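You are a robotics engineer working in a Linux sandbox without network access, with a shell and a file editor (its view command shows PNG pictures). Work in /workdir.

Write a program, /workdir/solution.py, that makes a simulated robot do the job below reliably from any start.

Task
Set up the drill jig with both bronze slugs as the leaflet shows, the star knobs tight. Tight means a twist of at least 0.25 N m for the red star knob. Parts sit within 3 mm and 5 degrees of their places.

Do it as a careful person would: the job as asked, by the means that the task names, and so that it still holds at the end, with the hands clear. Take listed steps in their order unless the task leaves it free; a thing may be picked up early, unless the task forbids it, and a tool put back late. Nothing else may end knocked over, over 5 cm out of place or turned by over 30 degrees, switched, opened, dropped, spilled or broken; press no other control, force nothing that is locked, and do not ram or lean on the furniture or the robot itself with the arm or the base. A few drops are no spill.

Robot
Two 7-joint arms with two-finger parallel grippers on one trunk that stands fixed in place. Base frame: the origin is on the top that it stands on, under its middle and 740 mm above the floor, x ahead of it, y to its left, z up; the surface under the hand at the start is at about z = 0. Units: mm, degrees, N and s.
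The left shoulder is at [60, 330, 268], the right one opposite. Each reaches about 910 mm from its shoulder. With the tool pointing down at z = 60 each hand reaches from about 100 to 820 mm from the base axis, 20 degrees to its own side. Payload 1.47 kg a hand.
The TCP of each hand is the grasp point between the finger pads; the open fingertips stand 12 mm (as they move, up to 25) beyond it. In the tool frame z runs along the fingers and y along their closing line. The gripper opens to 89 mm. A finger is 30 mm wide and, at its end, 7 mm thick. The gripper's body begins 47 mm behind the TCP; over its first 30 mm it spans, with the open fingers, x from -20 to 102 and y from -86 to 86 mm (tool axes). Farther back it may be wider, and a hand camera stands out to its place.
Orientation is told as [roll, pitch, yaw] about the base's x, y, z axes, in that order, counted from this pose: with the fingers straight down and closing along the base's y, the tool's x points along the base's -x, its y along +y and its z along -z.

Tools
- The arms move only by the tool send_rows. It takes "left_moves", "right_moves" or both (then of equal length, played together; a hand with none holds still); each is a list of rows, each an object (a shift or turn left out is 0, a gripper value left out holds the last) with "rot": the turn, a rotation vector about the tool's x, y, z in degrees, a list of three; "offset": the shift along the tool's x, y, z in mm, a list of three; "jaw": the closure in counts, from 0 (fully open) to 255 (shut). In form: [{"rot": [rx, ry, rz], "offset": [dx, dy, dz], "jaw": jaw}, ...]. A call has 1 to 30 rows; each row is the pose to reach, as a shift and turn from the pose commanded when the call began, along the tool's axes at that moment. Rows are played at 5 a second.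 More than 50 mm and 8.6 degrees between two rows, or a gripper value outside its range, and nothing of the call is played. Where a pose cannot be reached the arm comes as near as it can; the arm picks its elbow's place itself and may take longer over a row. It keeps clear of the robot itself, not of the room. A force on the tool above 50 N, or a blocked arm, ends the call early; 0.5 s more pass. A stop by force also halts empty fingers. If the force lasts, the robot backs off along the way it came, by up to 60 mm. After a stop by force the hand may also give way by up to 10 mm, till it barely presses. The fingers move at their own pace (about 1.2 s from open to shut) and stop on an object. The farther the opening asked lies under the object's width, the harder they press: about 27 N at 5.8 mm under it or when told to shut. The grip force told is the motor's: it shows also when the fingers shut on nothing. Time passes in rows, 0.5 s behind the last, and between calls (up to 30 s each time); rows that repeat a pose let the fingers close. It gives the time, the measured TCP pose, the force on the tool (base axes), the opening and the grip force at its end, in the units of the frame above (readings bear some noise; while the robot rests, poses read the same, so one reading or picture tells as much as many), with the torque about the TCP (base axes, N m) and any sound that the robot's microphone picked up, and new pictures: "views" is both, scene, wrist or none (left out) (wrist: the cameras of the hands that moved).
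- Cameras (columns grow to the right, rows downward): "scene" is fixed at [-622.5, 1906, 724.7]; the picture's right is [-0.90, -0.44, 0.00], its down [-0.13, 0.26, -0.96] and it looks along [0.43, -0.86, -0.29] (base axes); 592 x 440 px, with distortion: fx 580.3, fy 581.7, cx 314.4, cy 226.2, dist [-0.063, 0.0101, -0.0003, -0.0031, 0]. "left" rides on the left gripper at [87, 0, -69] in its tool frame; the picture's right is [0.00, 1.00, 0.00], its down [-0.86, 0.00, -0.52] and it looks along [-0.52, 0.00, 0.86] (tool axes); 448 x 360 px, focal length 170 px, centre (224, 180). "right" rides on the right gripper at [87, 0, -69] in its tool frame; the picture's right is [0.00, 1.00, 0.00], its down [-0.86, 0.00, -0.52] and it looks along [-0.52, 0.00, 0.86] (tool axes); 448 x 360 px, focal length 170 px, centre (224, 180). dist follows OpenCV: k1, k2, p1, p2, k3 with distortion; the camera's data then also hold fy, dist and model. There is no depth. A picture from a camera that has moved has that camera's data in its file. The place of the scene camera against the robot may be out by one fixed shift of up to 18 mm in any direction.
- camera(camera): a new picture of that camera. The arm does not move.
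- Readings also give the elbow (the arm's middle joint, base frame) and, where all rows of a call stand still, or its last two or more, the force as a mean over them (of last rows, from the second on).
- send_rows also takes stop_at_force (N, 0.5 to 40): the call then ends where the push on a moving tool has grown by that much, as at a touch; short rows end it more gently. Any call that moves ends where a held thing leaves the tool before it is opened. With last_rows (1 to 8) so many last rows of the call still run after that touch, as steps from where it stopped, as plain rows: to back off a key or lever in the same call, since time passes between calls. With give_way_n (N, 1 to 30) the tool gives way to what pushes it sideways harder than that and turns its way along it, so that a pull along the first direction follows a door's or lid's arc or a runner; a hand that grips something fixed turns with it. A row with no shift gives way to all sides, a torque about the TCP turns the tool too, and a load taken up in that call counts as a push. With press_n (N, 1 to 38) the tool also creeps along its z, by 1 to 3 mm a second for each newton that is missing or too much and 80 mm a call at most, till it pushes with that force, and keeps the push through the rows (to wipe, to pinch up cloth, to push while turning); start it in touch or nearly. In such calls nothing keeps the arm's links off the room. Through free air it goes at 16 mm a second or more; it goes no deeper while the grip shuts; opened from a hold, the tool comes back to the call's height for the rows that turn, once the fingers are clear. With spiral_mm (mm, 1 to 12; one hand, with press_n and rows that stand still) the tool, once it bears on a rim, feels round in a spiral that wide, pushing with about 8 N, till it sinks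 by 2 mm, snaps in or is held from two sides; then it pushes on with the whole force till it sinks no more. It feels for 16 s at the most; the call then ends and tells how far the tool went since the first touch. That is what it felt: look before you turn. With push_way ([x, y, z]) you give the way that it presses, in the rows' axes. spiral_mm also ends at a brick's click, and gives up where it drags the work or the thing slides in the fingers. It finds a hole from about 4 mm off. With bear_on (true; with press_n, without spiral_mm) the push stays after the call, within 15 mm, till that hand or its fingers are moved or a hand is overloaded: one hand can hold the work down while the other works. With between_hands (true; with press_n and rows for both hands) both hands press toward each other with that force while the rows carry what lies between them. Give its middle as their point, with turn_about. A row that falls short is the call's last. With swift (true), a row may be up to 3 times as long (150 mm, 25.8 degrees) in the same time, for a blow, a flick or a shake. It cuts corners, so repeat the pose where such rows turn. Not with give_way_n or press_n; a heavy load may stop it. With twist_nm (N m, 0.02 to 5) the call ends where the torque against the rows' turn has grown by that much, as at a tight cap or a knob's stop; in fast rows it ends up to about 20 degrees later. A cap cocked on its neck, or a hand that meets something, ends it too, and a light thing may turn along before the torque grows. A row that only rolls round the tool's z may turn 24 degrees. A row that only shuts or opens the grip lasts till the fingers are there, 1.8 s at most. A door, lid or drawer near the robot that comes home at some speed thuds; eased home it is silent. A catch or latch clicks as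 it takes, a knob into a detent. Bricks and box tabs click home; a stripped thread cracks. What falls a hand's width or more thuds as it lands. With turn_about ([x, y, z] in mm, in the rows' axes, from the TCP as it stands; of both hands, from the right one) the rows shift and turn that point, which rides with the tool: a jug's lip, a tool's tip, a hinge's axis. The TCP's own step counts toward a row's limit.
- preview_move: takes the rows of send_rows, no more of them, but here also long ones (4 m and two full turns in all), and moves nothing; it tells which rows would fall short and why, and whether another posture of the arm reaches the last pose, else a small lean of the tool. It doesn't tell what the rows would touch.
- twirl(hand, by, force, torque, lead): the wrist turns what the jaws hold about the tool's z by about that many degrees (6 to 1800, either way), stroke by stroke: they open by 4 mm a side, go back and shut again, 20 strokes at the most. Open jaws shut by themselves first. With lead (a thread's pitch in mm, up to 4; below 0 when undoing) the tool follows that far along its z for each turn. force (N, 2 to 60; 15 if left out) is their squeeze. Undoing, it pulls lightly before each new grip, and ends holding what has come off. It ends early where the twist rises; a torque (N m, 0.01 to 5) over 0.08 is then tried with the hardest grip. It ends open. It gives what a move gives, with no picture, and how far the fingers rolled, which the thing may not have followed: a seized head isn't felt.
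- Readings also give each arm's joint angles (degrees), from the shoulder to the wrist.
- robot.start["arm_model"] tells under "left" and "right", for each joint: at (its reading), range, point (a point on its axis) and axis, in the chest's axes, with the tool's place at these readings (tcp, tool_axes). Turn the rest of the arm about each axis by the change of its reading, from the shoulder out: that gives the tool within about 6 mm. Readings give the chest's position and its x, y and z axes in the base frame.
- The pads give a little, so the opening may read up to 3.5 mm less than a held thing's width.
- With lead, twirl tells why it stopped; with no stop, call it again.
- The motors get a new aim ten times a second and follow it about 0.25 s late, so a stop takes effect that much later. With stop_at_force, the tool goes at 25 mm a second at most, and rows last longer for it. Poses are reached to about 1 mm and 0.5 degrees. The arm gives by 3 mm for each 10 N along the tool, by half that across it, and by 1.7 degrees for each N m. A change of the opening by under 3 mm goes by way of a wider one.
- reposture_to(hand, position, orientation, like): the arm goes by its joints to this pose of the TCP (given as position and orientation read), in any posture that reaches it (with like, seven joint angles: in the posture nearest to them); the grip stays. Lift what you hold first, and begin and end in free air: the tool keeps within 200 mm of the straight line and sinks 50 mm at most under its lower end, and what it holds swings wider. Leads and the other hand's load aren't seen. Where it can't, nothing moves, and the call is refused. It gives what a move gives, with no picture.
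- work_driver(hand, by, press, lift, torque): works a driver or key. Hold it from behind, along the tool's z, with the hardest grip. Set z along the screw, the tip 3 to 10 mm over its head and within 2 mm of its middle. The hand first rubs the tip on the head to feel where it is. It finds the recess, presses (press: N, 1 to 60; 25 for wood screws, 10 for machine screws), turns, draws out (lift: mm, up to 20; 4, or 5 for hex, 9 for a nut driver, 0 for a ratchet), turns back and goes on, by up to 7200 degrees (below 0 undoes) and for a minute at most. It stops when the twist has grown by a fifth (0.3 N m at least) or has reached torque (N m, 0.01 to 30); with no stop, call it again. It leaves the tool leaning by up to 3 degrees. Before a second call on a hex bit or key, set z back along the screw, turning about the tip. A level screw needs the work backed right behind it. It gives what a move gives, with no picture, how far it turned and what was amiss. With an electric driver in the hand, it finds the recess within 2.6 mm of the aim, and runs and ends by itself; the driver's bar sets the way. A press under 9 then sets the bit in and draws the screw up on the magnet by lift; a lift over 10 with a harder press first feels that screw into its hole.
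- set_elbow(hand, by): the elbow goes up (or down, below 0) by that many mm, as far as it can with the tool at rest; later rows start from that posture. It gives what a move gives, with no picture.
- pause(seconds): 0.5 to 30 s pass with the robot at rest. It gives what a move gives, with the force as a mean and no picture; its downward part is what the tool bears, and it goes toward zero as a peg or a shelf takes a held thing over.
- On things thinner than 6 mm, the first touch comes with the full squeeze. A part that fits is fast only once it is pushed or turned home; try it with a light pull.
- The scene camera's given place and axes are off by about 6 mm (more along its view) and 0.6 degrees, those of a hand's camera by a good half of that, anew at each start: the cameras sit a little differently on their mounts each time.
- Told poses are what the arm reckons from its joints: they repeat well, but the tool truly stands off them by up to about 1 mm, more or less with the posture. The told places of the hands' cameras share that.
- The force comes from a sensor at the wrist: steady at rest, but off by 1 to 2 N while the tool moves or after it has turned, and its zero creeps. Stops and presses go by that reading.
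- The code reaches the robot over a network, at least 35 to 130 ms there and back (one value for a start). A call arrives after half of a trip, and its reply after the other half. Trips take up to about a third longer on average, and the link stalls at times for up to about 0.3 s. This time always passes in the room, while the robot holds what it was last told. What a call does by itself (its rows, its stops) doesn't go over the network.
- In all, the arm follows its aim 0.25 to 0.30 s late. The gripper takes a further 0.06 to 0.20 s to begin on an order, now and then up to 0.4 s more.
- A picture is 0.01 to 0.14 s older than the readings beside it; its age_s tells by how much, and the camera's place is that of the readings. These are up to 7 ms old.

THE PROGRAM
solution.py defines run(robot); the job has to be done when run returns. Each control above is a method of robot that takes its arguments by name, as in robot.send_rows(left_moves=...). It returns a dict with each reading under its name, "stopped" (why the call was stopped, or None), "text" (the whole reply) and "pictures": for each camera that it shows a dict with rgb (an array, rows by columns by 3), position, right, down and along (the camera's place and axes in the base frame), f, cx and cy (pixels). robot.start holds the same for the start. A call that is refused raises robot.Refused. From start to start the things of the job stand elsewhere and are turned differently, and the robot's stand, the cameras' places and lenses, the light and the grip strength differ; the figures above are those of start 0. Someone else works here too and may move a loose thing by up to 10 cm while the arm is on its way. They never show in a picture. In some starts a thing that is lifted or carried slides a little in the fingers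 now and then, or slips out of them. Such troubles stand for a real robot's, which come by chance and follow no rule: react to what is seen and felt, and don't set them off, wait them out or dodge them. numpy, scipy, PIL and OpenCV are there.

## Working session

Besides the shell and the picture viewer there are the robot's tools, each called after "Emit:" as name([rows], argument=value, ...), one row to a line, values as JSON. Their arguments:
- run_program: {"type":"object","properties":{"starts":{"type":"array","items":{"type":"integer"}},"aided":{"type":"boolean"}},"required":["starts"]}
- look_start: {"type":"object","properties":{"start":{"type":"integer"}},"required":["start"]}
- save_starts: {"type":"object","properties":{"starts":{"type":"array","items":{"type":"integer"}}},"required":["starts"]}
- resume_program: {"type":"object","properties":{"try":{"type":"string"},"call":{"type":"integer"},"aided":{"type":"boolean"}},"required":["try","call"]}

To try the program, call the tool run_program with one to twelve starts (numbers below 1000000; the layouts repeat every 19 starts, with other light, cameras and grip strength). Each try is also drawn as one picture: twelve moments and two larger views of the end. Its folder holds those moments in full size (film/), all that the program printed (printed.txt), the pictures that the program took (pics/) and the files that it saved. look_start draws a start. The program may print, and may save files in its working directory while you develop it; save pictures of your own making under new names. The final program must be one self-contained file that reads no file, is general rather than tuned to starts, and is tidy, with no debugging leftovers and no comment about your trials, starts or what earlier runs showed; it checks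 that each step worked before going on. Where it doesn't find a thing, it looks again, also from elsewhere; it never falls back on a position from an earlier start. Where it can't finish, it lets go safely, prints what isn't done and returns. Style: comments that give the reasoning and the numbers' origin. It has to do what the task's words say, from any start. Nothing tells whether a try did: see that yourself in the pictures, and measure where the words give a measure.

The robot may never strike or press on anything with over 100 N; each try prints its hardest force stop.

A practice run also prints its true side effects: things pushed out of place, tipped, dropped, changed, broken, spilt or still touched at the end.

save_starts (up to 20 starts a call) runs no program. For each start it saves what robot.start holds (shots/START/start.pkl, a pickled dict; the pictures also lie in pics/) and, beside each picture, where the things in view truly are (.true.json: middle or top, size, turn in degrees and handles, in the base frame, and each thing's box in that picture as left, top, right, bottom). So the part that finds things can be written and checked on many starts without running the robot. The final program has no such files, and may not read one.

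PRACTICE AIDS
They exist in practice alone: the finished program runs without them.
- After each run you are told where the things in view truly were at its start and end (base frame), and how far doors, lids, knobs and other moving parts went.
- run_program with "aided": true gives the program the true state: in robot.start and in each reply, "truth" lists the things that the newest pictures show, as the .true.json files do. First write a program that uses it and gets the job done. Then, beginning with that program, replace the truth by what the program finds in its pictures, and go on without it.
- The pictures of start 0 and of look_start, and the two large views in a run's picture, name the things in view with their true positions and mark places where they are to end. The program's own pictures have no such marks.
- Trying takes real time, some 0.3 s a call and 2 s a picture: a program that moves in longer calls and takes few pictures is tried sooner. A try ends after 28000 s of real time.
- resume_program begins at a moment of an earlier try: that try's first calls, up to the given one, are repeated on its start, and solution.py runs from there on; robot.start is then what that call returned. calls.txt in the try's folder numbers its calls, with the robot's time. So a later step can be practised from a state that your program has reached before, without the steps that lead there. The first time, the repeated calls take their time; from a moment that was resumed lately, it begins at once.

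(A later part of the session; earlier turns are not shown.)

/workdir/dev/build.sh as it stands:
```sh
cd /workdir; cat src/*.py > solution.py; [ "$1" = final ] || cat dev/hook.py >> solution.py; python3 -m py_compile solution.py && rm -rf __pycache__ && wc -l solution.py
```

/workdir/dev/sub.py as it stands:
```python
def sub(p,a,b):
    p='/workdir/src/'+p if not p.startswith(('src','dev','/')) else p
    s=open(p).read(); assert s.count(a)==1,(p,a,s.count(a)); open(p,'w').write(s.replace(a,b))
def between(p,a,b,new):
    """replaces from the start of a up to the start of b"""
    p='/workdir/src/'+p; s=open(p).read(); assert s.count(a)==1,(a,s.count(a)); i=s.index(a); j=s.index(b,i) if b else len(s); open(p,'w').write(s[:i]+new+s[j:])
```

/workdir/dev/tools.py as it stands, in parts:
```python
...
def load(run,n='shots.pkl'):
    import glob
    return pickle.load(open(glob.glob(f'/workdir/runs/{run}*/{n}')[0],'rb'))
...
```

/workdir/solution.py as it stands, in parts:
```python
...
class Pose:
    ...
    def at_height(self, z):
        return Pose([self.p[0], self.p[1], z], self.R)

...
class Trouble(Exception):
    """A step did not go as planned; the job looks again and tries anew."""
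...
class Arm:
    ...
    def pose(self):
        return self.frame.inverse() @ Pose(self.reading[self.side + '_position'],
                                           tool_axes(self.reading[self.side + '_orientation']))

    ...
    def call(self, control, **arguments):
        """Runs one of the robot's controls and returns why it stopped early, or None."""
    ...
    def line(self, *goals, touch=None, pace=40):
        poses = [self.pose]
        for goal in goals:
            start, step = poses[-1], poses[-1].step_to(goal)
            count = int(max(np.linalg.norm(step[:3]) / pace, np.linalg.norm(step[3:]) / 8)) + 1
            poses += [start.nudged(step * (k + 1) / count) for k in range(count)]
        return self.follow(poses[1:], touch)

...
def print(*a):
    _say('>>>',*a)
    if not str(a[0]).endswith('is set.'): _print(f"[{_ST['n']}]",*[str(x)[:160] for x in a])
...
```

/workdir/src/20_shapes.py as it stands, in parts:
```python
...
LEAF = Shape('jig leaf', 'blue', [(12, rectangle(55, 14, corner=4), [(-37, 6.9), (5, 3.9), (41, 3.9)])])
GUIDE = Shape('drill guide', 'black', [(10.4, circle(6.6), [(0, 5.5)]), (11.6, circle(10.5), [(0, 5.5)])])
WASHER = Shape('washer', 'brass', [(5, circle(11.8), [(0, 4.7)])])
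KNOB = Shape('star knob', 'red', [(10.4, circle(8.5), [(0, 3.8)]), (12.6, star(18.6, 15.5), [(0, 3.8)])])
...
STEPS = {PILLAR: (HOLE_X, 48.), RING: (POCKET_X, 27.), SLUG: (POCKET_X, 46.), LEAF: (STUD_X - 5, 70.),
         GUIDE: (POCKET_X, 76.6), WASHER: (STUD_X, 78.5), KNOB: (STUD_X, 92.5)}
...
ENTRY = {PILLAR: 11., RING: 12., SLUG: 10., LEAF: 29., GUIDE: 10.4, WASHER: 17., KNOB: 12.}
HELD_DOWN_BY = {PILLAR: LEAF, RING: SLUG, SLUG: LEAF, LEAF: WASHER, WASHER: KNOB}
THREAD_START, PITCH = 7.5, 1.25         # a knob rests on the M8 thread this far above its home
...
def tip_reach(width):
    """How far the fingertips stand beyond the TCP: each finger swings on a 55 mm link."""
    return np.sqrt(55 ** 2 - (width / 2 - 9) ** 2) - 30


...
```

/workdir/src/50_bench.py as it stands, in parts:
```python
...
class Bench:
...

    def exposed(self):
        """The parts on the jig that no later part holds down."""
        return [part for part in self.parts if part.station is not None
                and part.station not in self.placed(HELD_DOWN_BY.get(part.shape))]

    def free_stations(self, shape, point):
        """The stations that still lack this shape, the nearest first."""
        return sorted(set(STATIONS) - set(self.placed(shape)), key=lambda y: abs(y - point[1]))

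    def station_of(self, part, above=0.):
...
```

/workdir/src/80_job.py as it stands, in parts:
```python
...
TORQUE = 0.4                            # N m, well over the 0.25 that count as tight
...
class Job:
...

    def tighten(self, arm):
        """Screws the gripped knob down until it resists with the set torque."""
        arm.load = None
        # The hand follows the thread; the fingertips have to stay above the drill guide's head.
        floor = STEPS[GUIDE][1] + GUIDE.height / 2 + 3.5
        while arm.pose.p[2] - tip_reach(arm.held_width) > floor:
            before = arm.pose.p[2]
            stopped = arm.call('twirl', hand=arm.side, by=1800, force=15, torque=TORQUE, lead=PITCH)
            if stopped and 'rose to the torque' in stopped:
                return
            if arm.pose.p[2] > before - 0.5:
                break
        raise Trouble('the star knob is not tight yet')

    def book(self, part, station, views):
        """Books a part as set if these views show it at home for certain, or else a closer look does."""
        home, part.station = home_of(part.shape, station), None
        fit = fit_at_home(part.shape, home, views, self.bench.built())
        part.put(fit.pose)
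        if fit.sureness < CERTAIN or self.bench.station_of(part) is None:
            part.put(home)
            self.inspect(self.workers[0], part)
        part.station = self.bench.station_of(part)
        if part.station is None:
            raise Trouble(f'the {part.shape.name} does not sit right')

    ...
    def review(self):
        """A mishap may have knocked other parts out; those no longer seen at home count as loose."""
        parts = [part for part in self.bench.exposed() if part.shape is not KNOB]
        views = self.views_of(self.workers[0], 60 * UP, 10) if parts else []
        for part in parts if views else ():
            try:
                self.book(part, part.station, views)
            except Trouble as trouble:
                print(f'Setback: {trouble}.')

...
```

```bash
cd /workdir; python3 - <<'E'
exec(open('/workdir/dev/sub.py').read())
between('80_job.py','    def tighten(self, arm):','    def book(self','''    def tighten(self, arm):
        """Screws the gripped knob down until it resists with the set torque."""
        arm.load = None
        # The hand may sink 5 mm in a call, and its fingertips have to stay above the drill guide's head.
        lowest = STEPS[GUIDE][1] + GUIDE.height / 2 + 6 + tip_reach(arm.held_width)
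        for _ in range(5):              # the knob has six turns to go, and a call makes two or three
            stopped = arm.call('twirl', hand=arm.side, by=1800, force=15, torque=TORQUE, lead=PITCH)
            if stopped and 'rose to the torque' in stopped:
                return
            if arm.pose.p[2] < lowest:
                arm.line(arm.pose.at_height(lowest))
        raise Trouble('the star knob is not tight yet')

''')
sub('80_job.py','''        parts = [part for part in self.bench.exposed() if part.shape is not KNOB]
''','''        parts = [part for part in self.bench.exposed() if part.shape not in (WASHER, KNOB)]     # a stud keeps those
''')
between('50_bench.py','    def exposed(self):','    def free_stations','''    def exposed(self):
        """The parts on the jig that no later part holds down or lies over."""
        def covered(part):
            return any(np.linalg.norm((other.pose.p - part.pose.p)[:2]) < other.shape.reach + part.shape.reach
                       for other in self.parts if other.shape is HELD_DOWN_BY.get(part.shape))

        return [part for part in self.parts if part.station is not None and not covered(part)]

''')
sub('20_shapes.py',", LEAF: WASHER, WASHER: KNOB}",", LEAF: WASHER}")
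E
bash dev/build.sh final; awk 'length>120' solution.py; python3 - <<'E'
import pickle
L=pickle.load(open('/workdir/runs/022_start86/log.pkl','rb'))
for l in L:
    if l[0]=='call' and l[1] in(556,557): print(l[1],l[4]['stopped'],l[4]['text'][-400:]); print()
E
cat src/70_plan.py
```

```text
1918 solution.py
556 None 3, 0.0, 20.1]
right_force: [-0.7, -0.2, 0.7]
right_mean force: [-0.62, -0.25, 0.58]
right_torque: [0.04, -0.18, 0.18]
right_gripper_width: 88.9
right_gripper_force: 0.0
right_joint angles: [-153.4, -5.6, -6.3, 111.1, -0.9, 74.4, 0.5]
right_elbow: [36.0, -335.0, 565.0]
chest position: [0.1, -0.1, 268.0]
chest axes: [[1.0, 0.0, 0.0], [0.0, 1.0, 0.0], [0.0, 0.0, 1.0]]
fingers rolled: 533.0
strokes: 7

557 the twist at the wrist rose to the torque asked for : [-0.71, -0.17, 0.84]
right_torque: [0.02, -0.17, 0.18]
right_gripper_width: 88.9
right_gripper_force: 0.0
right_joint angles: [-153.3, -5.6, -6.3, 111.1, -0.9, 74.4, 0.5]
right_elbow: [36.0, -335.0, 565.0]
chest position: [0.1, -0.1, 268.0]
chest axes: [[1.0, 0.0, 0.0], [0.0, 1.0, 0.0], [0.0, 0.0, 1.0]]
fingers rolled: 599.0
strokes: 6
stopped: the twist at the wrist rose to the torque asked for



# ---------------------------------------------------------------------------- planning grips

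# How far above a part's bottom the fingertips go, to clear what the part is set into.
GRIP_HEIGHT = {PILLAR: 25, RING: 14, SLUG: 18, LEAF: 2, GUIDE: 12, WASHER: 0.7, KNOB: 12}
# The turns about its axis at which a part can be gripped: a knob on its flats, a leaf on its sides.
GRIP_SPINS = {LEAF: (0, 180), KNOB: range(0, 360, 60)}
ANY_SPIN = range(0, 360, 15)
# The tool's lean. Below -35 degrees the camera meets the ground before the fingers, above 67 the box opposite it.
SLANTS = (-30, -23, -15, 0, 15, 30, 45, 60, 67)


def spun(degrees):
    return Pose([0, 0, 0], turn(degrees * UP))


def pitched(degrees):
    return Pose([0, 0, 0], turn([0, degrees, 0]))


def width_across(shape, R):
    """The opening at which the pads meet the shape, for tool axes R in the shape's frame."""
    return np.ptp(np.vstack([layer[2] for layer in shape.layers]) @ R[:2, 1])


def narrowest(shape):
    return min(width_across(shape, turn(spin * UP)) for spin in range(0, 180, 5))


def as_lump(part):
    """The part as an upright prism round its outline from above, to be pinched at half height."""
    points = part.shape.skin @ part.pose.R.T
    corners = cv2.convexHull(np.float32(points[:, :2]))[:, 0]
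    sides = zip(corners, np.roll(corners, -1, 0))
    outline = np.vstack([np.linspace(a, b, 1 + int(np.linalg.norm(b - a) / 2), endpoint=False) for a, b in sides])
    rest = max(part.shape.lowest(part.pose.R) - 4.5, 0.1), 0.98 * outline, []
    return Part(Shape(part.shape.name, None, [rest, (9, outline, []), rest]), Pose(part.pose.p), 1)


def way_out(arm, part, relief):
    """The level way in which a part comes out from under a leaf or a column's collar; else nothing."""
    points, spoke = part.pose.outer(part.shape.skin), arm.spoke(part.pose.p)
    covered = relief.under(points, 2) > points[:, 2].max() + 10
    if covered.any() and ground_height(part.pose.p) == BASE_TOP:
        return 0.4 * unit((part.pose.p - points[covered].mean(0)) * [1, 1, 0])
    return unit(spoke) * (np.linalg.norm(spoke) < 130)


def approach(pick, outward=0.):
    """Where the last stretch to a grip begins: above it and outward, as nearly as the pads' planes allow."""
    way, closing = UP + outward, pick.R[:, 1]
    return pick.shifted(30 * (way - closing * (closing @ way)))


class Plan:
    """A way to pick a part up, and where to put it down if it can't go home in that grip."""

    def __init__(self, merit, arm, part, grip, gap, relief, aside=None):
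        self.merit, self.arm, self.aside = merit, arm, aside
        self.pick, self.width = part.pose @ grip, width_across(part.shape, grip.R)
        self.narrowest = narrowest(part.shape)
        self.opening = self.width + 2 * gap
        self.before = approach(self.pick, way_out(arm, part, relief))


def room_to_pick(arm, part, grips, width, gap, relief):
    picks, outward = [part.pose @ grip for grip in grips], way_out(arm, part, relief)
    poses = picks + [approach(pick, outward) for pick in picks]
    room, q = arm.room(poses, hand_points(width, width + 2 * gap), relief)
    return np.minimum(*np.split(room, 2)), q[:len(picks)]


def ease(room, q):
    """The merit of a pose: room round the hand, and joints well within their travel."""
    strain = np.maximum(0, np.abs(q - [0, 0, 0, 115, 0, 65, 0]) - [999, 999, 999, 50, 60, 50, 130]).sum(1)
    return np.where(room > 0, 4 * np.log2(np.maximum(room, 1)) - strain / 8, -np.inf)


def seat_for(arm, shape, home, grip, relief, roll):
    """The best way to hold a part at its home in this grip: its merit and the part's pose.

    A round part may be turned at will; the wrist should then stay near the given roll.
    """
    width = width_across(shape, grip.R)
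    homes = [home @ spun(spin) for spin in ((0,) if shape is LEAF else ANY_SPIN)]
    room, q = arm.room([each @ grip for each in homes], hand_points(width, width + 10), relief)
    # A knob is turned to and fro afterwards, so there the wrist starts in the middle of its travel.
    merit = ease(room, q) - (np.abs(q[:, 6]) / 10 if shape is KNOB else np.abs(q[:, 6] - roll) / 90)
    return merit.max(), homes[merit.argmax()]


def direct_plan(arm, part, home, relief):
    """The best grip along the part's axis in which this arm can take it home, or None."""
    shape, best = part.shape, None
    if part.pose.tilt > 35:
        return None
    for gap, higher in itertools.product((7, 3.5), (0, 0.8, 2, 4, 6)):
        tips = GRIP_HEIGHT[shape] + higher - shape.height / 2
        if tips > shape.widest[1] - 2.2 or (best and best.merit > 12 - 0.8 * higher - (7 - gap)):
            continue
        grips = [Pose([along, 0, tips + tip_reach(width_across(shape, R))], R)
                 for spin in GRIP_SPINS.get(shape, ANY_SPIN) for R in [turn(spin * UP) @ TOOL_DOWN]
                 for along in ((0, -12, 12, -24, 24) if shape is LEAF else (0,))]
        room, q = room_to_pick(arm, part, grips, width_across(shape, grips[0].R), gap, relief)
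        merits = ease(room, q) - 0.8 * higher - (7 - gap) - np.abs(q[:, 6]) / 120 - [abs(g.p[0]) / 6 for g in grips]
        for k in np.argsort(-merits)[:10 if shape is LEAF else 1]:
            better = merits[k] > (best.merit if best else -np.inf)
            if better and seat_for(arm, shape, home, grips[k], relief, 0)[0] > -np.inf:
                best = Plan(merits[k], arm, part, grips[k], gap, relief)
    return best


@functools.cache
def slanted_grip(shape, width, pitch, slant, goal, clearance, overhang):
    """Where the pads hold a part best if it is picked at one pitch and put down at another.

    The part's y is the closing line. At the pick the fingertips keep their clearance from the ground
    and pass the part's middle by no more than overhang. Returns the merit, the grip, and how far the
    part has to fall in the end because a fingertip reaches the ground first; or None.
    """
    R = turn([0, slant - pitch, 0]) @ TOOL_DOWN
    across, along = R[:, 0], R[:, 2]
    span = np.arange(-30., 30.1)
    tips = raster(span, span, 0).reshape(-1, 3)[:, [0, 2, 1]]
    corners = tips[:, None] + FINGER_HALF * np.array([across, -across])
    at_pick, at_goal = ((corners @ up[2]).min(1) + shape.lowest(up) for up in (pitched(pitch).R, pitched(goal).R))
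    # Errors get 1.5 mm under the fingertips and round the pads' edges; the thin washer can't spare as much.
    spare = 0.6 if shape is WASHER else 1.5
    fall = np.maximum(0, spare - at_goal)
    line = np.arange(shape.widest[0] + 0.5, shape.widest[1])[:, None] * UP      # where the pads touch a round part
    sideways, deep = (line - tips[:, None]) @ across, (tips[:, None] - line) @ along
    touching = (np.abs(sideways) < FINGER_HALF - spare) & (deep > spare) & (deep < 32)
    length = touching.sum(1)
    inset = (touching * np.minimum(np.minimum(deep, FINGER_HALF - np.abs(sideways)), 8)).sum(1) / np.maximum(length, 1)
    lever = np.abs(touching @ line[:, 2]) / np.maximum(length, 1)
    under_palm = tips @ along - (shape.skin @ along).min() < tip_reach(width) + BODY_BACK - 6
    beyond = (corners @ pitched(pitch).R[0] * np.sign(along @ pitched(pitch).R[0])).max(1)
    usable = ((at_pick > spare + clearance) & (beyond < overhang) & (fall <= (12 if goal else 0))
              & (length >= min(4, shape.height / 2)) & under_palm)
    merit = np.where(usable, 0.6 * np.minimum(length, 16) + inset - 0.4 * fall - 0.15 * lever, -np.inf)
    k = merit.argmax()
    return (merit[k], Pose(tips[k] - tip_reach(width) * along, R), fall[k]) if usable[k] else None


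def is_open(footprints, ground, relief, margin):
    """Which footprints lie wholly on ground of this height, with nothing within margin of them."""
    return ((ground_height(footprints) == ground[:, None])
            & (relief.under(footprints, margin) < ground[:, None] + 0.1)).all(1)


def free_spots(arm, part, relief):
    """Level, open places near a part where it can stand and be picked up again with ease."""
    spots = raster(np.arange(-330., 100, 25), np.arange(-350., 351, 25), 0).reshape(-1, 3)
    spots[:, 2] = ground_height(spots)
    rims = spots[:, None] + raised(circle(min(part.shape.reach, 32) + 8), 0)
    reach = np.linalg.norm((spots - arm.shoulder)[:, :2], axis=1)
    usable = (is_open(rims, spots[:, 2], relief, 12) & (spots[:, 2] < BASE_TOP) & (reach > 260) & (reach < 620)
              & (relief.under(spots, 100) < 120))
    cost = np.linalg.norm(spots - part.pose.p, axis=1) + 150 * ~is_open(rims, spots[:, 2], relief, 30)
    spots = [spots[k] for k in np.argsort(cost) if usable[k]][:60]
    hands = [arm.downward(spot + 30 * UP, roll) for spot in spots for roll in (-90, 0, 90)]
    room = arm.room(hands, hand_points(20, 50), relief)[0].reshape(-1, 3) if spots else ()
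    return [spot for spot, each in zip(spots, room) if np.count_nonzero(each) > 1][:40]


def spot_for(arm, part, grip, width, rest, fall, relief):
    """The best tool pose to put a part down so that it is tilted like rest, and the merit of that."""
    shape = part.shape
    places = [Pose(spot + (shape.lowest(rest.R) + fall) * UP) @ spun(spin) @ rest
              for spot in free_spots(arm, part, relief) for spin in range(0, 360, 30)]
    if places:
        footprints = np.array([place.outer(1.1 * shape.skin) for place in places])
        room, q = arm.room([place @ grip for place in places], hand_points(width, width + 14), relief)
        room *= is_open(footprints, ground_height(stacked(places)[0]), relief, 12)
        merit = ease(room, q) - np.abs(q[:, 6]) / 120 - np.arange(len(places)) / 100
        for k in np.argsort(-merit)[:min(25, np.count_nonzero(room))]:
            # A part that is left lying has to lie so that it can be stood up next.
            left = Part(shape, places[k].shifted(-fall * UP), 1)
            if not is_lying(shape, rest) or relay_grips(arm, left, relief, True):
                return merit[k], places[k] @ grip
    return -np.inf, None


def is_lying(shape, pose):
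    return 30 < pose.tilt < 150 and shape is not LEAF


def relay_grips(arm, part, relief, turning):
    """The slanted grips in which this arm can take the part, the best first.

    With turning the part is to be stood up; as the hand can lean about 100 degrees in all, a part
    that is upside down is laid down first. Without, it is only fetched out of a tight corner.
    """
    shape, options = part.shape, []
    level_line = heading(part.pose.R.T @ np.cross(UP, part.pose.axis))
    spins = (level_line - 90, level_line + 90) if is_lying(shape, part.pose) else GRIP_SPINS.get(shape, ANY_SPIN)
    # The gap beside each pad, the fingertips' extra clearance and their overhang: in the open, between
    # other parts, beside the board's edge, beside a leaf, and under or just outside a column's collar.
    to_collar = round(np.linalg.norm(arm.spoke(part.pose.p)) - COLLAR_RADIUS)
    styles = [(7, 0, 99), (4, 0, 99), (7, 2.5, 99), (7, 8, 99)]
    styles += [(4, 0, 5)] if ground_height(part.pose.p) == BASE_TOP else []
    styles += [(4, 0, to_collar - 17), (4, 0, to_collar - 24)] if to_collar < 60 else []
    for gap, clearance, overhang in styles:
        choices = {}
        for spin in spins:
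            R = (part.pose @ spun(spin)).R
            pitch = round(np.degrees(np.arctan2(-R[2, 0], R[2, 2])))
            width = round(width_across(shape, turn(spin * UP)))
            if width + 2 * gap > OPEN:
                continue
            goals = (pitch,) if not turning else (0,) if abs(pitch) < 135 else (-90, 90)
            for slant, goal in itertools.product(SLANTS, goals):
                final = (slant + goal - pitch + 180) % 360 - 180
                if -36 < final < 69 and (found := slanted_grip(shape, width, pitch, slant, goal, clearance, overhang)):
                    merit, grip, fall = found
                    merit -= (abs(slant) + abs(final)) / 30 + width / 3
                    choices.setdefault(width, []).append((merit, spun(spin) @ grip, pitched(goal) @ spun(-spin), fall))
        for width, alike in choices.items():
            room, q = room_to_pick(arm, part, [choice[1] for choice in alike], width, gap, relief)
            options += [(merit + extra - (7 - gap) / 2, gap, grip, width, rest, fall)
                        for (merit, grip, rest, fall), extra in zip(alike, ease(room, q)) if extra > -np.inf]
    return sorted(options, key=lambda option: -option[0])


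def relay_plan(arm, part, relief, turning):
    """The best slanted grip in which this arm can put the part down in the open, or None."""
    best, tried = None, set()
    for merit, gap, grip, width, rest, fall in relay_grips(arm, part, relief, turning):
        # Grips that end with the hand at the same slant and height suit the same spots.
        end = rest @ grip
        landing = round(end.R[2, 0], 2), round(end.p[2] + fall)
        if landing not in tried and len(tried) < 4:
            tried.add(landing)
            extra, aside = spot_for(arm, part, grip, width, rest, fall, relief)
            if merit + extra > (best.merit if best else -np.inf):
                best = Plan(merit + extra, arm, part, grip, gap, relief, aside)
    return best


def best_plan(arms, part, home, bench):
    """The best way to take the part home, or else to bring it a step nearer to that; or None.

    The first arm is preferred a little. Without a home, the part is only to be moved aside.
    """
    reliefs = {arm: bench.relief(arm.side, part) for arm in arms}
    ways = [lambda arm: home and direct_plan(arm, part, home, reliefs[arm]),
            lambda arm: relay_plan(arm, part, reliefs[arm], True),
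            lambda arm: relay_plan(arm, part, reliefs[arm], False),
            lambda arm: relay_plan(arm, as_lump(part), reliefs[arm], False)]
    for way in ways:
        plans = [plan for plan in map(way, arms) if plan]
        if plans:
            return max(plans, key=lambda plan: plan.merit + 1.5 * (plan.arm is arms[0]))
    return None


def viewpoints(arm, point, relief, height=0):
    """Two tool poses from which the camera sees a point from nearby, about at right angles."""
    poses = [Pose([*(point + back * R[:, 0])[:2], max(point[2] + 95, 115) + height + up], R)
             for yaw in range(0, 360, 20) for R in [turn(yaw * UP) @ TOOL_DOWN]
             for back in (-60, 0, 55, 110) for up in (0, 45)]
    skin = hand_points(OPEN, OPEN)
    room, q = arm.room(poses, skin, relief)
    eyes = np.array([pose.outer(CAMERA_AT) for pose in poses])
    sight = point + np.linspace(0.15, 0.9, 30)[:, None, None] * (eyes - point)
    usable = ((room >= 8) & (arm.overhead(*stacked(poses), skin, relief, 8) < 1)
              & (sight[..., 2] > relief.under(sight, 8)).all(0))
    rays = unit(eyes - point)
    # The camera sees best along its own axis, 31 degrees off the vertical, where nothing glares.
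    cost = (np.linalg.norm(eyes - point, axis=1) + 2 * np.abs(np.degrees(np.arccos(rays[:, 2])) - 29)
            + 0.15 * np.abs(q[:, 6] - arm.joints[6]) + np.where(usable, 0, np.inf))
    apart = np.degrees(np.arccos(np.clip(rays @ rays.T, -1, 1)))
    pairs = cost[:, None] + cost + 8 * np.maximum(0, 38 - apart) + 0.2 * np.abs(q[:, 6, None] - q[:, 6])
    if not np.isfinite(pairs.min()):
        return []
    return [poses[k] for k in sorted(np.unravel_index(pairs.argmin(), pairs.shape), key=lambda k: cost[k])]
```

```bash
cd /workdir; cat src/30_view.py src/40_find.py
```

```text
# ---------------------------------------------------------------------------- pictures

# Each material's mean and spread of log red/green, log blue/green and log brightness, counted from
# the kit board's. Measured in hand-camera pictures; so counted, they hold under any colour cast.
TINTS = {'board': ((0, 0, 0), (0.04, 0.025, 0.25)),
         'bench': ((0.28, -0.19, 0.33), (0.025, 0.02, 0.3)),
         'pale': ((0.22, -0.09, 0.3), (0.035, 0.035, 0.45)),
         'black': ((0.17, 0.03, -1.1), (0.1, 0.07, 0.45)),
         'blue': ((-0.12, 0.35, 0), (0.12, 0.08, 0.5)),
         'bronze': ((0.56, -0.48, -0.3), (0.1, 0.11, 0.55)),
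         'brass': ((0.32, -0.48, 0.25), (0.05, 0.12, 0.35)),
         'red': ((1.08, -0.1, -0.2), (0.25, 0.07, 0.5))}


def tints(rgb):
    red, green, blue = np.moveaxis(np.log(rgb + 8), -1, 0)
    return np.stack([red - green, blue - green, (red + green + blue) / 3], -1)


def sample(image, pixels):
    pixels = np.asarray(pixels, np.float32)
    grid = pixels.reshape(-1, 1, 2) if pixels.ndim == 2 else pixels.reshape(len(pixels), -1, 2)
    found = cv2.remap(image, grid, None, cv2.INTER_LINEAR, borderMode=cv2.BORDER_REPLICATE)
    return found.reshape(pixels.shape[:-1] + image.shape[2:])


class View:
    """One picture of a hand camera, with the hand's pose and opening."""

    def __init__(self, picture, hand, width, eye, mount, load=()):
        """eye: the camera's told pose in the tool's frame; load: points of a held part, to be masked out."""
        self.rgb = np.asarray(picture['rgb'], np.float32)
        self.f, self.centre = picture['f'], np.array([picture['cx'], picture['cy']])
        self.hand, self.told, self.width, self.load = hand, hand @ eye, width, load
        self.colours = self.ridges = None
        self.remount(mount)

    def remount(self, mount):
        """Applies the camera's calibration and masks the gripper out of the picture."""
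        self.camera = self.told @ mount
        self.clear = np.ones(self.rgb.shape[:2], np.float32)
        tip = tip_reach(self.width)
        for side in (-1, 1):
            for pair in zip(FINGER_PROFILE, FINGER_PROFILE[1:]):
                self.mask([(x, side * (self.width / 2 + y), tip + 1 - back) for back, thick in pair
                           for y in (0, thick + 2) for x in (-FINGER_HALF, FINGER_HALF + 1)])
        if len(self.load):
            self.mask(self.load)
        self.clear[305:] = 0            # the gripper's body fills the picture from this row on

    def mask(self, tool_points):
        hull = cv2.convexHull(np.int32(self.project(self.hand.outer(tool_points)).round()))
        cv2.fillConvexPoly(self.clear, hull, 0)

    def project(self, points):
        q = self.camera.inner(points)
        return self.centre + self.f * q[..., :2] / np.maximum(q[..., 2:], 1.)

    def on_plane(self, pixels, z):
        """Where the rays through these pixels meet the level z."""
        flat = (np.asarray(pixels) - self.centre) / self.f
        rays = np.concatenate([flat, np.ones_like(flat[..., :1])], -1) @ self.camera.R.T
        return self.camera.p + rays * (z - self.camera.p[2]) / np.minimum(rays[..., 2:], -1e-3)

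    def shows(self, points, border=4):
        """Which points are in the picture and not behind the gripper."""
        pixels, local = self.project(points), self.hand.inner(points)
        inside = ((pixels > border) & (pixels < np.array(self.clear.shape[::-1]) - border - 1)).all(-1)
        between = (np.abs(local[..., 1]) < self.width / 2 - 0.5) & (pixels[..., 1] < 305)
        return inside & (between | (sample(self.clear, pixels) > 0.99))

    def sort_colours(self, board_tint):
        """Works out, for each pixel, how likely it is to show each material, and an edge."""
        tint = tints(cv2.GaussianBlur(self.rgb, (0, 0), 0.7)) - board_tint
        # The exposure changes from picture to picture; the board and the bench tell by how much.
        levels = [tint[(np.abs(tint[..., :2] - TINTS[ground][0][:2]) < 0.04).all(-1) & (self.clear > 0), 2]
                  - TINTS[ground][0][2] for ground in ('board', 'bench')]
        tint[..., 2] -= np.median(np.concatenate(levels + [[0.]]))
        odds = {name: (1 + (((tint - np.float32(mean)) / np.float32(spread)) ** 2).sum(-1) / 6) ** -4.5
                / np.prod(spread) for name, (mean, spread) in TINTS.items()}
        total = sum(odds.values())
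        self.colours = {name: np.float32(odds[name] / total) for name in odds}
        for metal in ('bronze', 'brass'):       # glare washes a metal's colour out
            self.colours[metal] = np.maximum(self.colours[metal], np.float32(0.5) * (self.rgb[..., 0] > 245))
        # Each pixel's edge as a vector at twice its angle, so that both senses of a step look alike.
        layers = np.dstack([self.rgb * 150 / (50 + cv2.blur(self.rgb.mean(2), (7, 7)))[..., None],
                            40 * (self.colours['board'] + self.colours['bench'])])
        right, down = (cv2.Sobel(layers, cv2.CV_32F, *way) / 4 for way in ((1, 0), (0, 1)))
        doubled = np.dstack([(right ** 2 - down ** 2).sum(2), 2 * (right * down).sum(2)])
        strength = np.sqrt((right ** 2 + down ** 2).sum(2))
        self.ridges = cv2.GaussianBlur(np.float32(unit(doubled) * edge_weight(strength / 1.5)[..., None]), (0, 0), 0.6)

    def mm_per_pixel(self, point):
        return self.camera.inner(point)[2] / self.f

    def find_edges(self, points, tangents, reach):
        """Looks across each expected edge for the strongest step in colour within reach pixels.

        Returns the step's offset in pixels, its strength, and the offset's gradient by the point.
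        """
        pixels = self.project(points)
        along = unit(self.project(points + 0.5 * tangents) - pixels)
        across = along[:, ::-1] * [1, -1]
        s = np.arange(-reach - 1, reach + 1.01, 0.5)
        line = pixels[:, None] + s[:, None] * across[:, None]
        profile = sum(sample(self.rgb, line + k * along[:, None]) for k in (-0.8, 0, 0.8)) / 3
        # Steps count relative to the brightness, so that dark parts and shadows yield edges too.
        step = np.linalg.norm(profile[:, 2:] - profile[:, :-2], axis=2)
        step *= 150 / (50 + profile.mean((1, 2)))[:, None]
        peak = (step[:, 1:-1] >= step[:, 2:]) & (step[:, 1:-1] >= step[:, :-2])
        merit = peak * np.minimum(step[:, 1:-1], 30 + step[:, 1:-1] / 2) * np.exp(-0.5 * (s[2:-2] / reach) ** 2)
        rows, best = np.arange(len(points)), merit.argmax(1)
        a, b, c = (step[rows, best + k] for k in range(3))
        offset = s[best + 2] + 0.5 * np.clip(0.5 * (a - c) / np.minimum(a - 2 * b + c, -1e-6), -1, 1)
        lean = -np.sum(across * (pixels - self.centre), 1) / self.f
        gradient = np.column_stack([across, lean]) @ self.camera.R.T
        return offset, b * peak[rows, best], gradient * self.f / self.camera.inner(points)[:, 2:]


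def edge_weight(strength):
    """0 for a step within the pictures' grain, 1 for a clear edge."""
    return np.clip((strength - 6) / 18, 0, 1)


def edge_support(offset, strength):
    return edge_weight(strength) * np.exp(-0.5 * (offset / 0.7) ** 2)


def robust_step(J, offset, weight, reach, stiffness, pull):
    """Least squares for J step = offset, deaf to strays, with springs that ask for step = pull."""
    step = np.zeros(J.shape[1])
    for _ in range(4):
        w = weight / (1 + ((offset - J @ step) / max(0.45, reach / 3)) ** 2) ** 2
        step = np.linalg.solve(J.T @ (w[:, None] * J) + stiffness, J.T @ (w * offset) + stiffness @ pull)
    return step


def in_sight(view, points, others):
    """Which points show in the view past the others, which are shapes with their poses."""
    seen = view.shows(points)
    for other, at in others:
        seen &= ~other.hides(at.inner(points), at.inner(view.camera.p))
    return seen


def seen_edges(view, shape, pose, others=()):
    edges = shape.edges(pose.inner(view.camera.p))
    return edges[in_sight(view, pose.outer(edges[:, :3]), others)]


class Fit:
    """A shape's pose, and how well the pictures bear out its edges there."""

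    def __init__(self, shape, pose, support):
        self.shape, self.pose = shape, pose
        self.support = support.sum() / max(len(support), 20)
        # Chance alone supports about a third of any outline; what exceeds that is explained.
        self.explained = (support - 0.33).sum()


def fit_pose(shape, pose, views, spread, reaches=(3, 2, 1.5, 1.5), expected=None, others=()):
    """Moves a shape until its edges lie on the pictures' edges.

    spread: how far each of x, y, z and the three turns may plausibly be from the expected pose.
    others: shapes with their poses that may stand in the way.
    """
    expected, stiffness = expected or pose, np.diag(1 / np.array(spread, float) ** 2)
    support, seen_at = np.zeros(0), None
    for reach in reaches:
        if seen_at is None or np.linalg.norm(seen_at.step_to(pose)) > 3:
            seen_at, edges = pose, [seen_edges(view, shape, pose, others) for view in views]
        rows = []
        for view, local in zip(views, edges):
            if len(local):
                points = pose.outer(local[:, :3])
                offset, strength, gradient = view.find_edges(points, local[:, 3:] @ pose.R.T, reach)
                rows.append(np.column_stack([gradient, np.radians(np.cross(points - pose.p, gradient)),
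                                             offset, strength]))
        if not rows:
            break
        rows = np.vstack(rows)
        J, offset, strength = rows[:, :6], rows[:, 6], rows[:, 7]
        step = robust_step(J, offset, edge_weight(strength), reach, stiffness, pose.step_to(expected))
        pose, support = pose.nudged(step), edge_support(offset - J @ step, strength)
    return Fit(shape, pose, support)


def slide_onto_edges(shape, pose, views, shifts, others=()):
    """The pose moved by the one of these shifts that meets most edges, and how many it meets."""
    met = np.zeros(len(shifts))
    for view in views:
        local = seen_edges(view, shape, pose, others)[::2]
        if len(local):
            points = pose.outer(local[:, :3])
            u, v = unit(view.project(points + 0.5 * local[:, 3:] @ pose.R.T) - view.project(points)).T
            ridges = sample(view.ridges, view.project(points + shifts[:, None]))
            met += (ridges * np.column_stack([v ** 2 - u ** 2, -2 * u * v])).sum((1, 2)) - 0.25 * len(local)
    return pose.shifted(shifts[met.argmax()]), met.max()


def label_poses(view):
    """The jig's frame as each yellow blob of the label's size would have it."""
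    red, green, blue = np.moveaxis(cv2.GaussianBlur(view.rgb, (0, 0), 0.8), -1, 0)
    yellow = (green - blue > 0.3 * green + 10) & (green > 0.72 * red) & (red > 0.85 * green)
    yellow = cv2.morphologyEx(np.uint8(yellow & (view.clear > 0)), cv2.MORPH_CLOSE, np.ones((3, 3)))
    poses = []
    for outline in cv2.findContours(yellow, cv2.RETR_EXTERNAL, cv2.CHAIN_APPROX_NONE)[0]:
        points = view.on_plane(outline[:, 0], BASE_TOP)
        middle, size, yaw = cv2.minAreaRect(np.float32(points[:, :2]))
        if view.mm_per_pixel(points[0]) < 4 and (np.abs(np.sort(size) - LABEL_SIZE) < [9, 11]).all():
            yaw = (yaw + 90 * (size[0] > size[1]) + 90) % 180 - 90      # the label faces the robot
            poses.append(Pose([*middle, 0] - LABEL_X * level(yaw), turn(yaw * UP)))
    return poses


def fit_jig(views, jig, mount, reaches, calibrated=False):
    """Fits the jig's frame, and the camera's mount unless it is known, to the base's edges."""
    # The jig lies flat on the bench; a hand camera is some 4 mm and 0.4 degrees off its told pose.
    usual, mount_spread = (mount, [1e-3] * 6) if calibrated else (ORIGIN, [4] * 3 + [0.4] * 3)
    stiffness = np.diag(1 / np.array([50, 50, 0.3, 0.03, 0.03, 20] + mount_spread) ** 2)
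    support = 0.
    for reach in reaches:
        rows = []
        for view in views:
            view.remount(mount)
            points, tangents = jig.outer(BASE_EDGES[:, :3]), BASE_EDGES[:, 3:] @ jig.R.T
            seen = view.shows(points)
            if seen.sum() < 60:
                continue
            points = points[seen]
            offset, strength, gradient = view.find_edges(points, tangents[seen], reach)
            rows.append(np.column_stack([
                gradient, np.radians(np.cross(points - jig.p, gradient)), -gradient @ view.told.R,
                -np.radians(np.cross(points - view.camera.p, gradient)) @ view.told.R, offset, strength]))
        if not rows:
            break
        rows = np.vstack(rows)
        J, offset, strength = rows[:, :12], rows[:, 12], rows[:, 13]
        pull = np.concatenate([jig.step_to(jig.flattened()), mount.step_to(usual)])
        # Neighbouring samples share their errors, so five of them count as one.
        step = robust_step(J, offset, edge_weight(strength) / 5, reach, stiffness, pull)
        jig, mount = jig.nudged(step[:6]), mount.nudged(step[6:])
        support = edge_support(offset - J @ step, strength).mean()
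    for view in views:
        view.remount(mount)
    return jig.flattened(), mount, support


def find_jig(views):
    """The jig's frame from uncalibrated views, or None."""
    best, found = 0.45, None
    for view in views:
        for guess in label_poses(view):
            for yaw in (0, -5, 5):
                start = Pose(guess.outer([LABEL_X, 0, 0]), turn(yaw * UP) @ guess.R) @ Pose([-LABEL_X, 0, 0])
                jig, _, support = fit_jig([view], start, ORIGIN, (4, 3, 2, 1.5))
                view.remount(ORIGIN)
                if support > best:
                    best, found = support, jig
    return found


def calibrate(views, jig):
    """The jig's frame and the camera's mount from views taken all round the jig.

    A shift of the camera turns with the hand while the jig stays, which tells the two apart.
    The label's middles give a first estimate, near enough for the edges to lock on.
    """
    J, offsets, label = [], [], jig.outer([LABEL_X, 0, BASE_TOP])
    for view in views:
        for pose in label_poses(view):
            seen = pose.outer([LABEL_X, 0, BASE_TOP])
            if np.linalg.norm(seen - label) < 35:
                ray = seen - view.camera.p
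                slide = (np.eye(3) - np.outer(ray, UP) / ray[2])[:2]
                J.append(np.hstack([np.eye(2), -slide @ view.told.R]))
                offsets.append((seen - label)[:2])
    if len(J) < 2:
        return jig, ORIGIN, 0.
    J, offsets = np.vstack(J), np.concatenate(offsets)
    step = np.linalg.solve(J.T @ J + np.diag([0, 0, 0.04, 0.04, 0.04]), J.T @ offsets)
    return fit_jig(views, jig.shifted([*step[:2], 0]), Pose(step[2:]), (5, 4, 3, 2, 1.5, 1.5, 1.5))


def board_tint(views, jig):
    """The board's colour in these views; the median ignores whatever lies on it."""
    points = jig.outer([[x, y, BOARD_TOP] for x in range(-180, 110, 10) for y in range(-250, 251, 10)
                        if x < -85 or abs(y) > 120])
    return np.median(np.vstack([tints(sample(view.rgb, view.project(points)))[view.shows(points)]
                                for view in views]), 0)


# ---------------------------------------------------------------------------- finding parts

CELL = 2.5                              # mm, the grid that is searched


def tipped(tilt, step, headings=360):
    return [turn(h * UP) @ turn([tilt, 0, 0]) for h in range(0, headings, step)]


# The ways in which each part can come to rest. A knob that tips lies on its hub and two lobes,
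# and a guide on its head alone or on its head and its shank.
RESTS = {PILLAR: [tipped(0, 360), tipped(90, 15)],
         RING: [tipped(0, 360), tipped(180, 360), tipped(90, 20)],
         SLUG: [tipped(0, 360), tipped(90, 20, 180)],
         LEAF: [tipped(0, 10), tipped(90, 10)],
         GUIDE: [tipped(0, 360), tipped(180, 360), tipped(90, 24), tipped(69, 24)],
         WASHER: [tipped(0, 360)],
         KNOB: [tipped(0, 20, 60), tipped(180, 20, 60), tipped(57, 24)]}


def widest_level(shape, R):
    """How far above its origin a shape that is turned by R shows its widest, topmost section."""
    if abs(R[2, 2]) < 0.9:
        return 0.
    return (shape.widest[:, None] * UP @ R[2]).max() - 0.5


def section_filter(shape, R):
    """Answers 1 to the shape's widest section, and less where its colour goes on round it."""
    cells = int((shape.reach + 12) / CELL)
    axis = CELL * np.arange(-cells, cells + 1)
    inside = ndimage.binary_fill_holes(shape.contains(raster(axis, axis, widest_level(shape, R)) @ R))
    gap = ndimage.distance_transform_edt(~inside) * CELL
    around = (gap > 3) & (gap < 10)
    return np.float32(inside / inside.sum() - 0.6 * around / around.sum())


def colour_map(views, material, points):
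    """How surely the views agree that this material fills these points; near views count most."""
    total, weights = 0., 0.
    for view in views:
        distance = np.linalg.norm(points - view.camera.p, axis=-1)
        weight = view.shows(points) * np.clip((480 - distance) / 280, 0, 1) ** 2
        total, weights = total + weight * sample(view.colours[material], view.project(points)), weights + weight
    return np.float32(total / np.maximum(weights, 0.15))


def guesses(shape, views, cells, hints):
    """At each hint and each patch of the shape's colour: how well that suits, and the likely poses."""
    answers = []
    for rest in RESTS[shape]:
        height = shape.lowest(rest[0]) + widest_level(shape, rest[0])
        colour = colour_map(views, shape.material, cells + height * UP)
        answers += [cv2.filter2D(colour, -1, section_filter(shape, R), borderType=cv2.BORDER_CONSTANT) for R in rest]
    best, turns = np.max(answers, 0), sum(RESTS[shape], [])
    peaks = (best > 0.22) & (best == ndimage.maximum_filter(best, 1 + 2 * int(0.7 * shape.radius / CELL)))
    if shape.material == 'pale':
        peaks &= (np.abs(cells[..., :2]) > [75, 110]).any(-1)       # the jig's base is pale all over
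    spots = [np.unravel_index(np.linalg.norm((cells - hint)[..., :2], axis=-1).argmin(), best.shape) for hint in hints]
    for i, j in spots + sorted(map(tuple, np.argwhere(peaks)), key=lambda peak: -best[peak]):
        near = np.array([answer[max(i - 2, 0):i + 3, max(j - 2, 0):j + 3].max() for answer in answers])
        yield cells[i, j], max(near.max(), 0.3), [Pose(cells[i, j] + shape.lowest(R) * UP, R)
                                                  for R, suits in zip(turns, near) if suits >= near.max() - 0.3]


def nearest_views(views, point, count):
    views = [view for view in views if view.shows(point[None], 12)[0] and view.camera.inner(point)[2] > 30]
    return sorted(views, key=lambda view: np.linalg.norm(view.camera.p - point))[:count]


def level_fits(shape, poses, views):
    """Fits of the shape on level ground, from the poses that meet most edges within 13 mm."""
    shifts = raster(*[np.arange(-13, 13.1, 1.3)] * 2, 0).reshape(-1, 3)
    slid = sorted((slide_onto_edges(shape, pose, views, shifts) for pose in poses), key=lambda each: -each[1])
    return [fit_pose(shape, pose, views, [3, 3, 0.4, 0.3, 0.3, 20], (3, 2, 1.5)) for pose, _ in slid[:4]]


def leaning_fit(level_fit, views):
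    """Lets the part lean on an edge or a holder, if that explains clearly more."""
    shape, best = level_fit.shape, level_fit
    leans = [np.zeros(3)] + [13 * level(h) for h in range(0, 360, 90) if level_fit.support < 0.8]
    for lean, spin in itertools.product(leans, (0, 180) if shape is LEAF else (0,)):
        start = Pose(level_fit.pose.p + 3 * UP, turn(lean) @ turn(spin * UP) @ level_fit.pose.R)
        fit = fit_pose(shape, start, views, [5, 5, 3, 8, 8, 20], (5, 3, 2, 1.5, 1.5))
        if clearly_better(fit, level_fit) and fit.explained > best.explained:
            best = fit
    return best


def has_lookalike(shape, pose):
    """Whether the kit itself has something here that could pass for this part."""
    x, y, _ = pose.p
    return {PILLAR: pose.tilt > 45 and abs(x + 181) < 12 and abs(y) < 70,           # the board's label
            GUIDE: np.linalg.norm(NESTS[:, :2] - (x, y), axis=1).min() < 6,
            WASHER: abs(x - LABEL_X) < 12 and abs(y) < 28}.get(shape, False)


def find_parts(shape, views, low, high, bench, hints=(), patches=12):
    """The loose parts of this shape between two corners, the surest first.

    They are sought at the hints and at so many of the best patches of their colour.
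    """
    cells = raster(np.arange(low[0], high[0], CELL), np.arange(low[1], high[1], CELL), 0)
    cells[..., 2] = bench.ground(cells)
    for peg in PEGS if shape is WASHER else ():
        cells[np.linalg.norm(cells[..., :2] - peg[:2], axis=-1) < 18, 2] = peg[2]
    if not views:
        return []
    found = []
    free = (guess for guess in guesses(shape, views, cells, hints) if not bench.taken(guess[0]))
    for _, colour, poses in itertools.islice(free, len(hints) + patches):
        near = nearest_views(views, poses[0].p, 4)
        if not near:
            continue
        fits = sorted(level_fits(shape, poses, near), key=lambda fit: -fit.explained)
        if len(near) > 1 and fits[0].support > 0.3:
            fits += [leaning_fit(fit, near) for fit in fits[:2] if fit.explained >= 0.6 * fits[0].explained]
        fit = max(fits, key=lambda each: each.explained)
        fit.colour = colour
        fit.sureness = fit.support * np.sqrt(colour) * (0.65 if has_lookalike(shape, fit.pose) else 1)
        if not bench.taken(fit.pose.p):
            found.append(fit)
    found.sort(key=lambda fit: -fit.sureness)
    return [fit for i, fit in enumerate(found)
            if all(np.linalg.norm(fit.pose.p - other.pose.p) > min(shape.radius + 6, 25) for other in found[:i])]
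```

```bash
cd /workdir; grep -c "DEV HOOK" solution.py; cp solution.py dev/final_023.py; python3 -m pyflakes solution.py 2>&1 | head
```

```text
0
python3.13: No module named pyflakes
```

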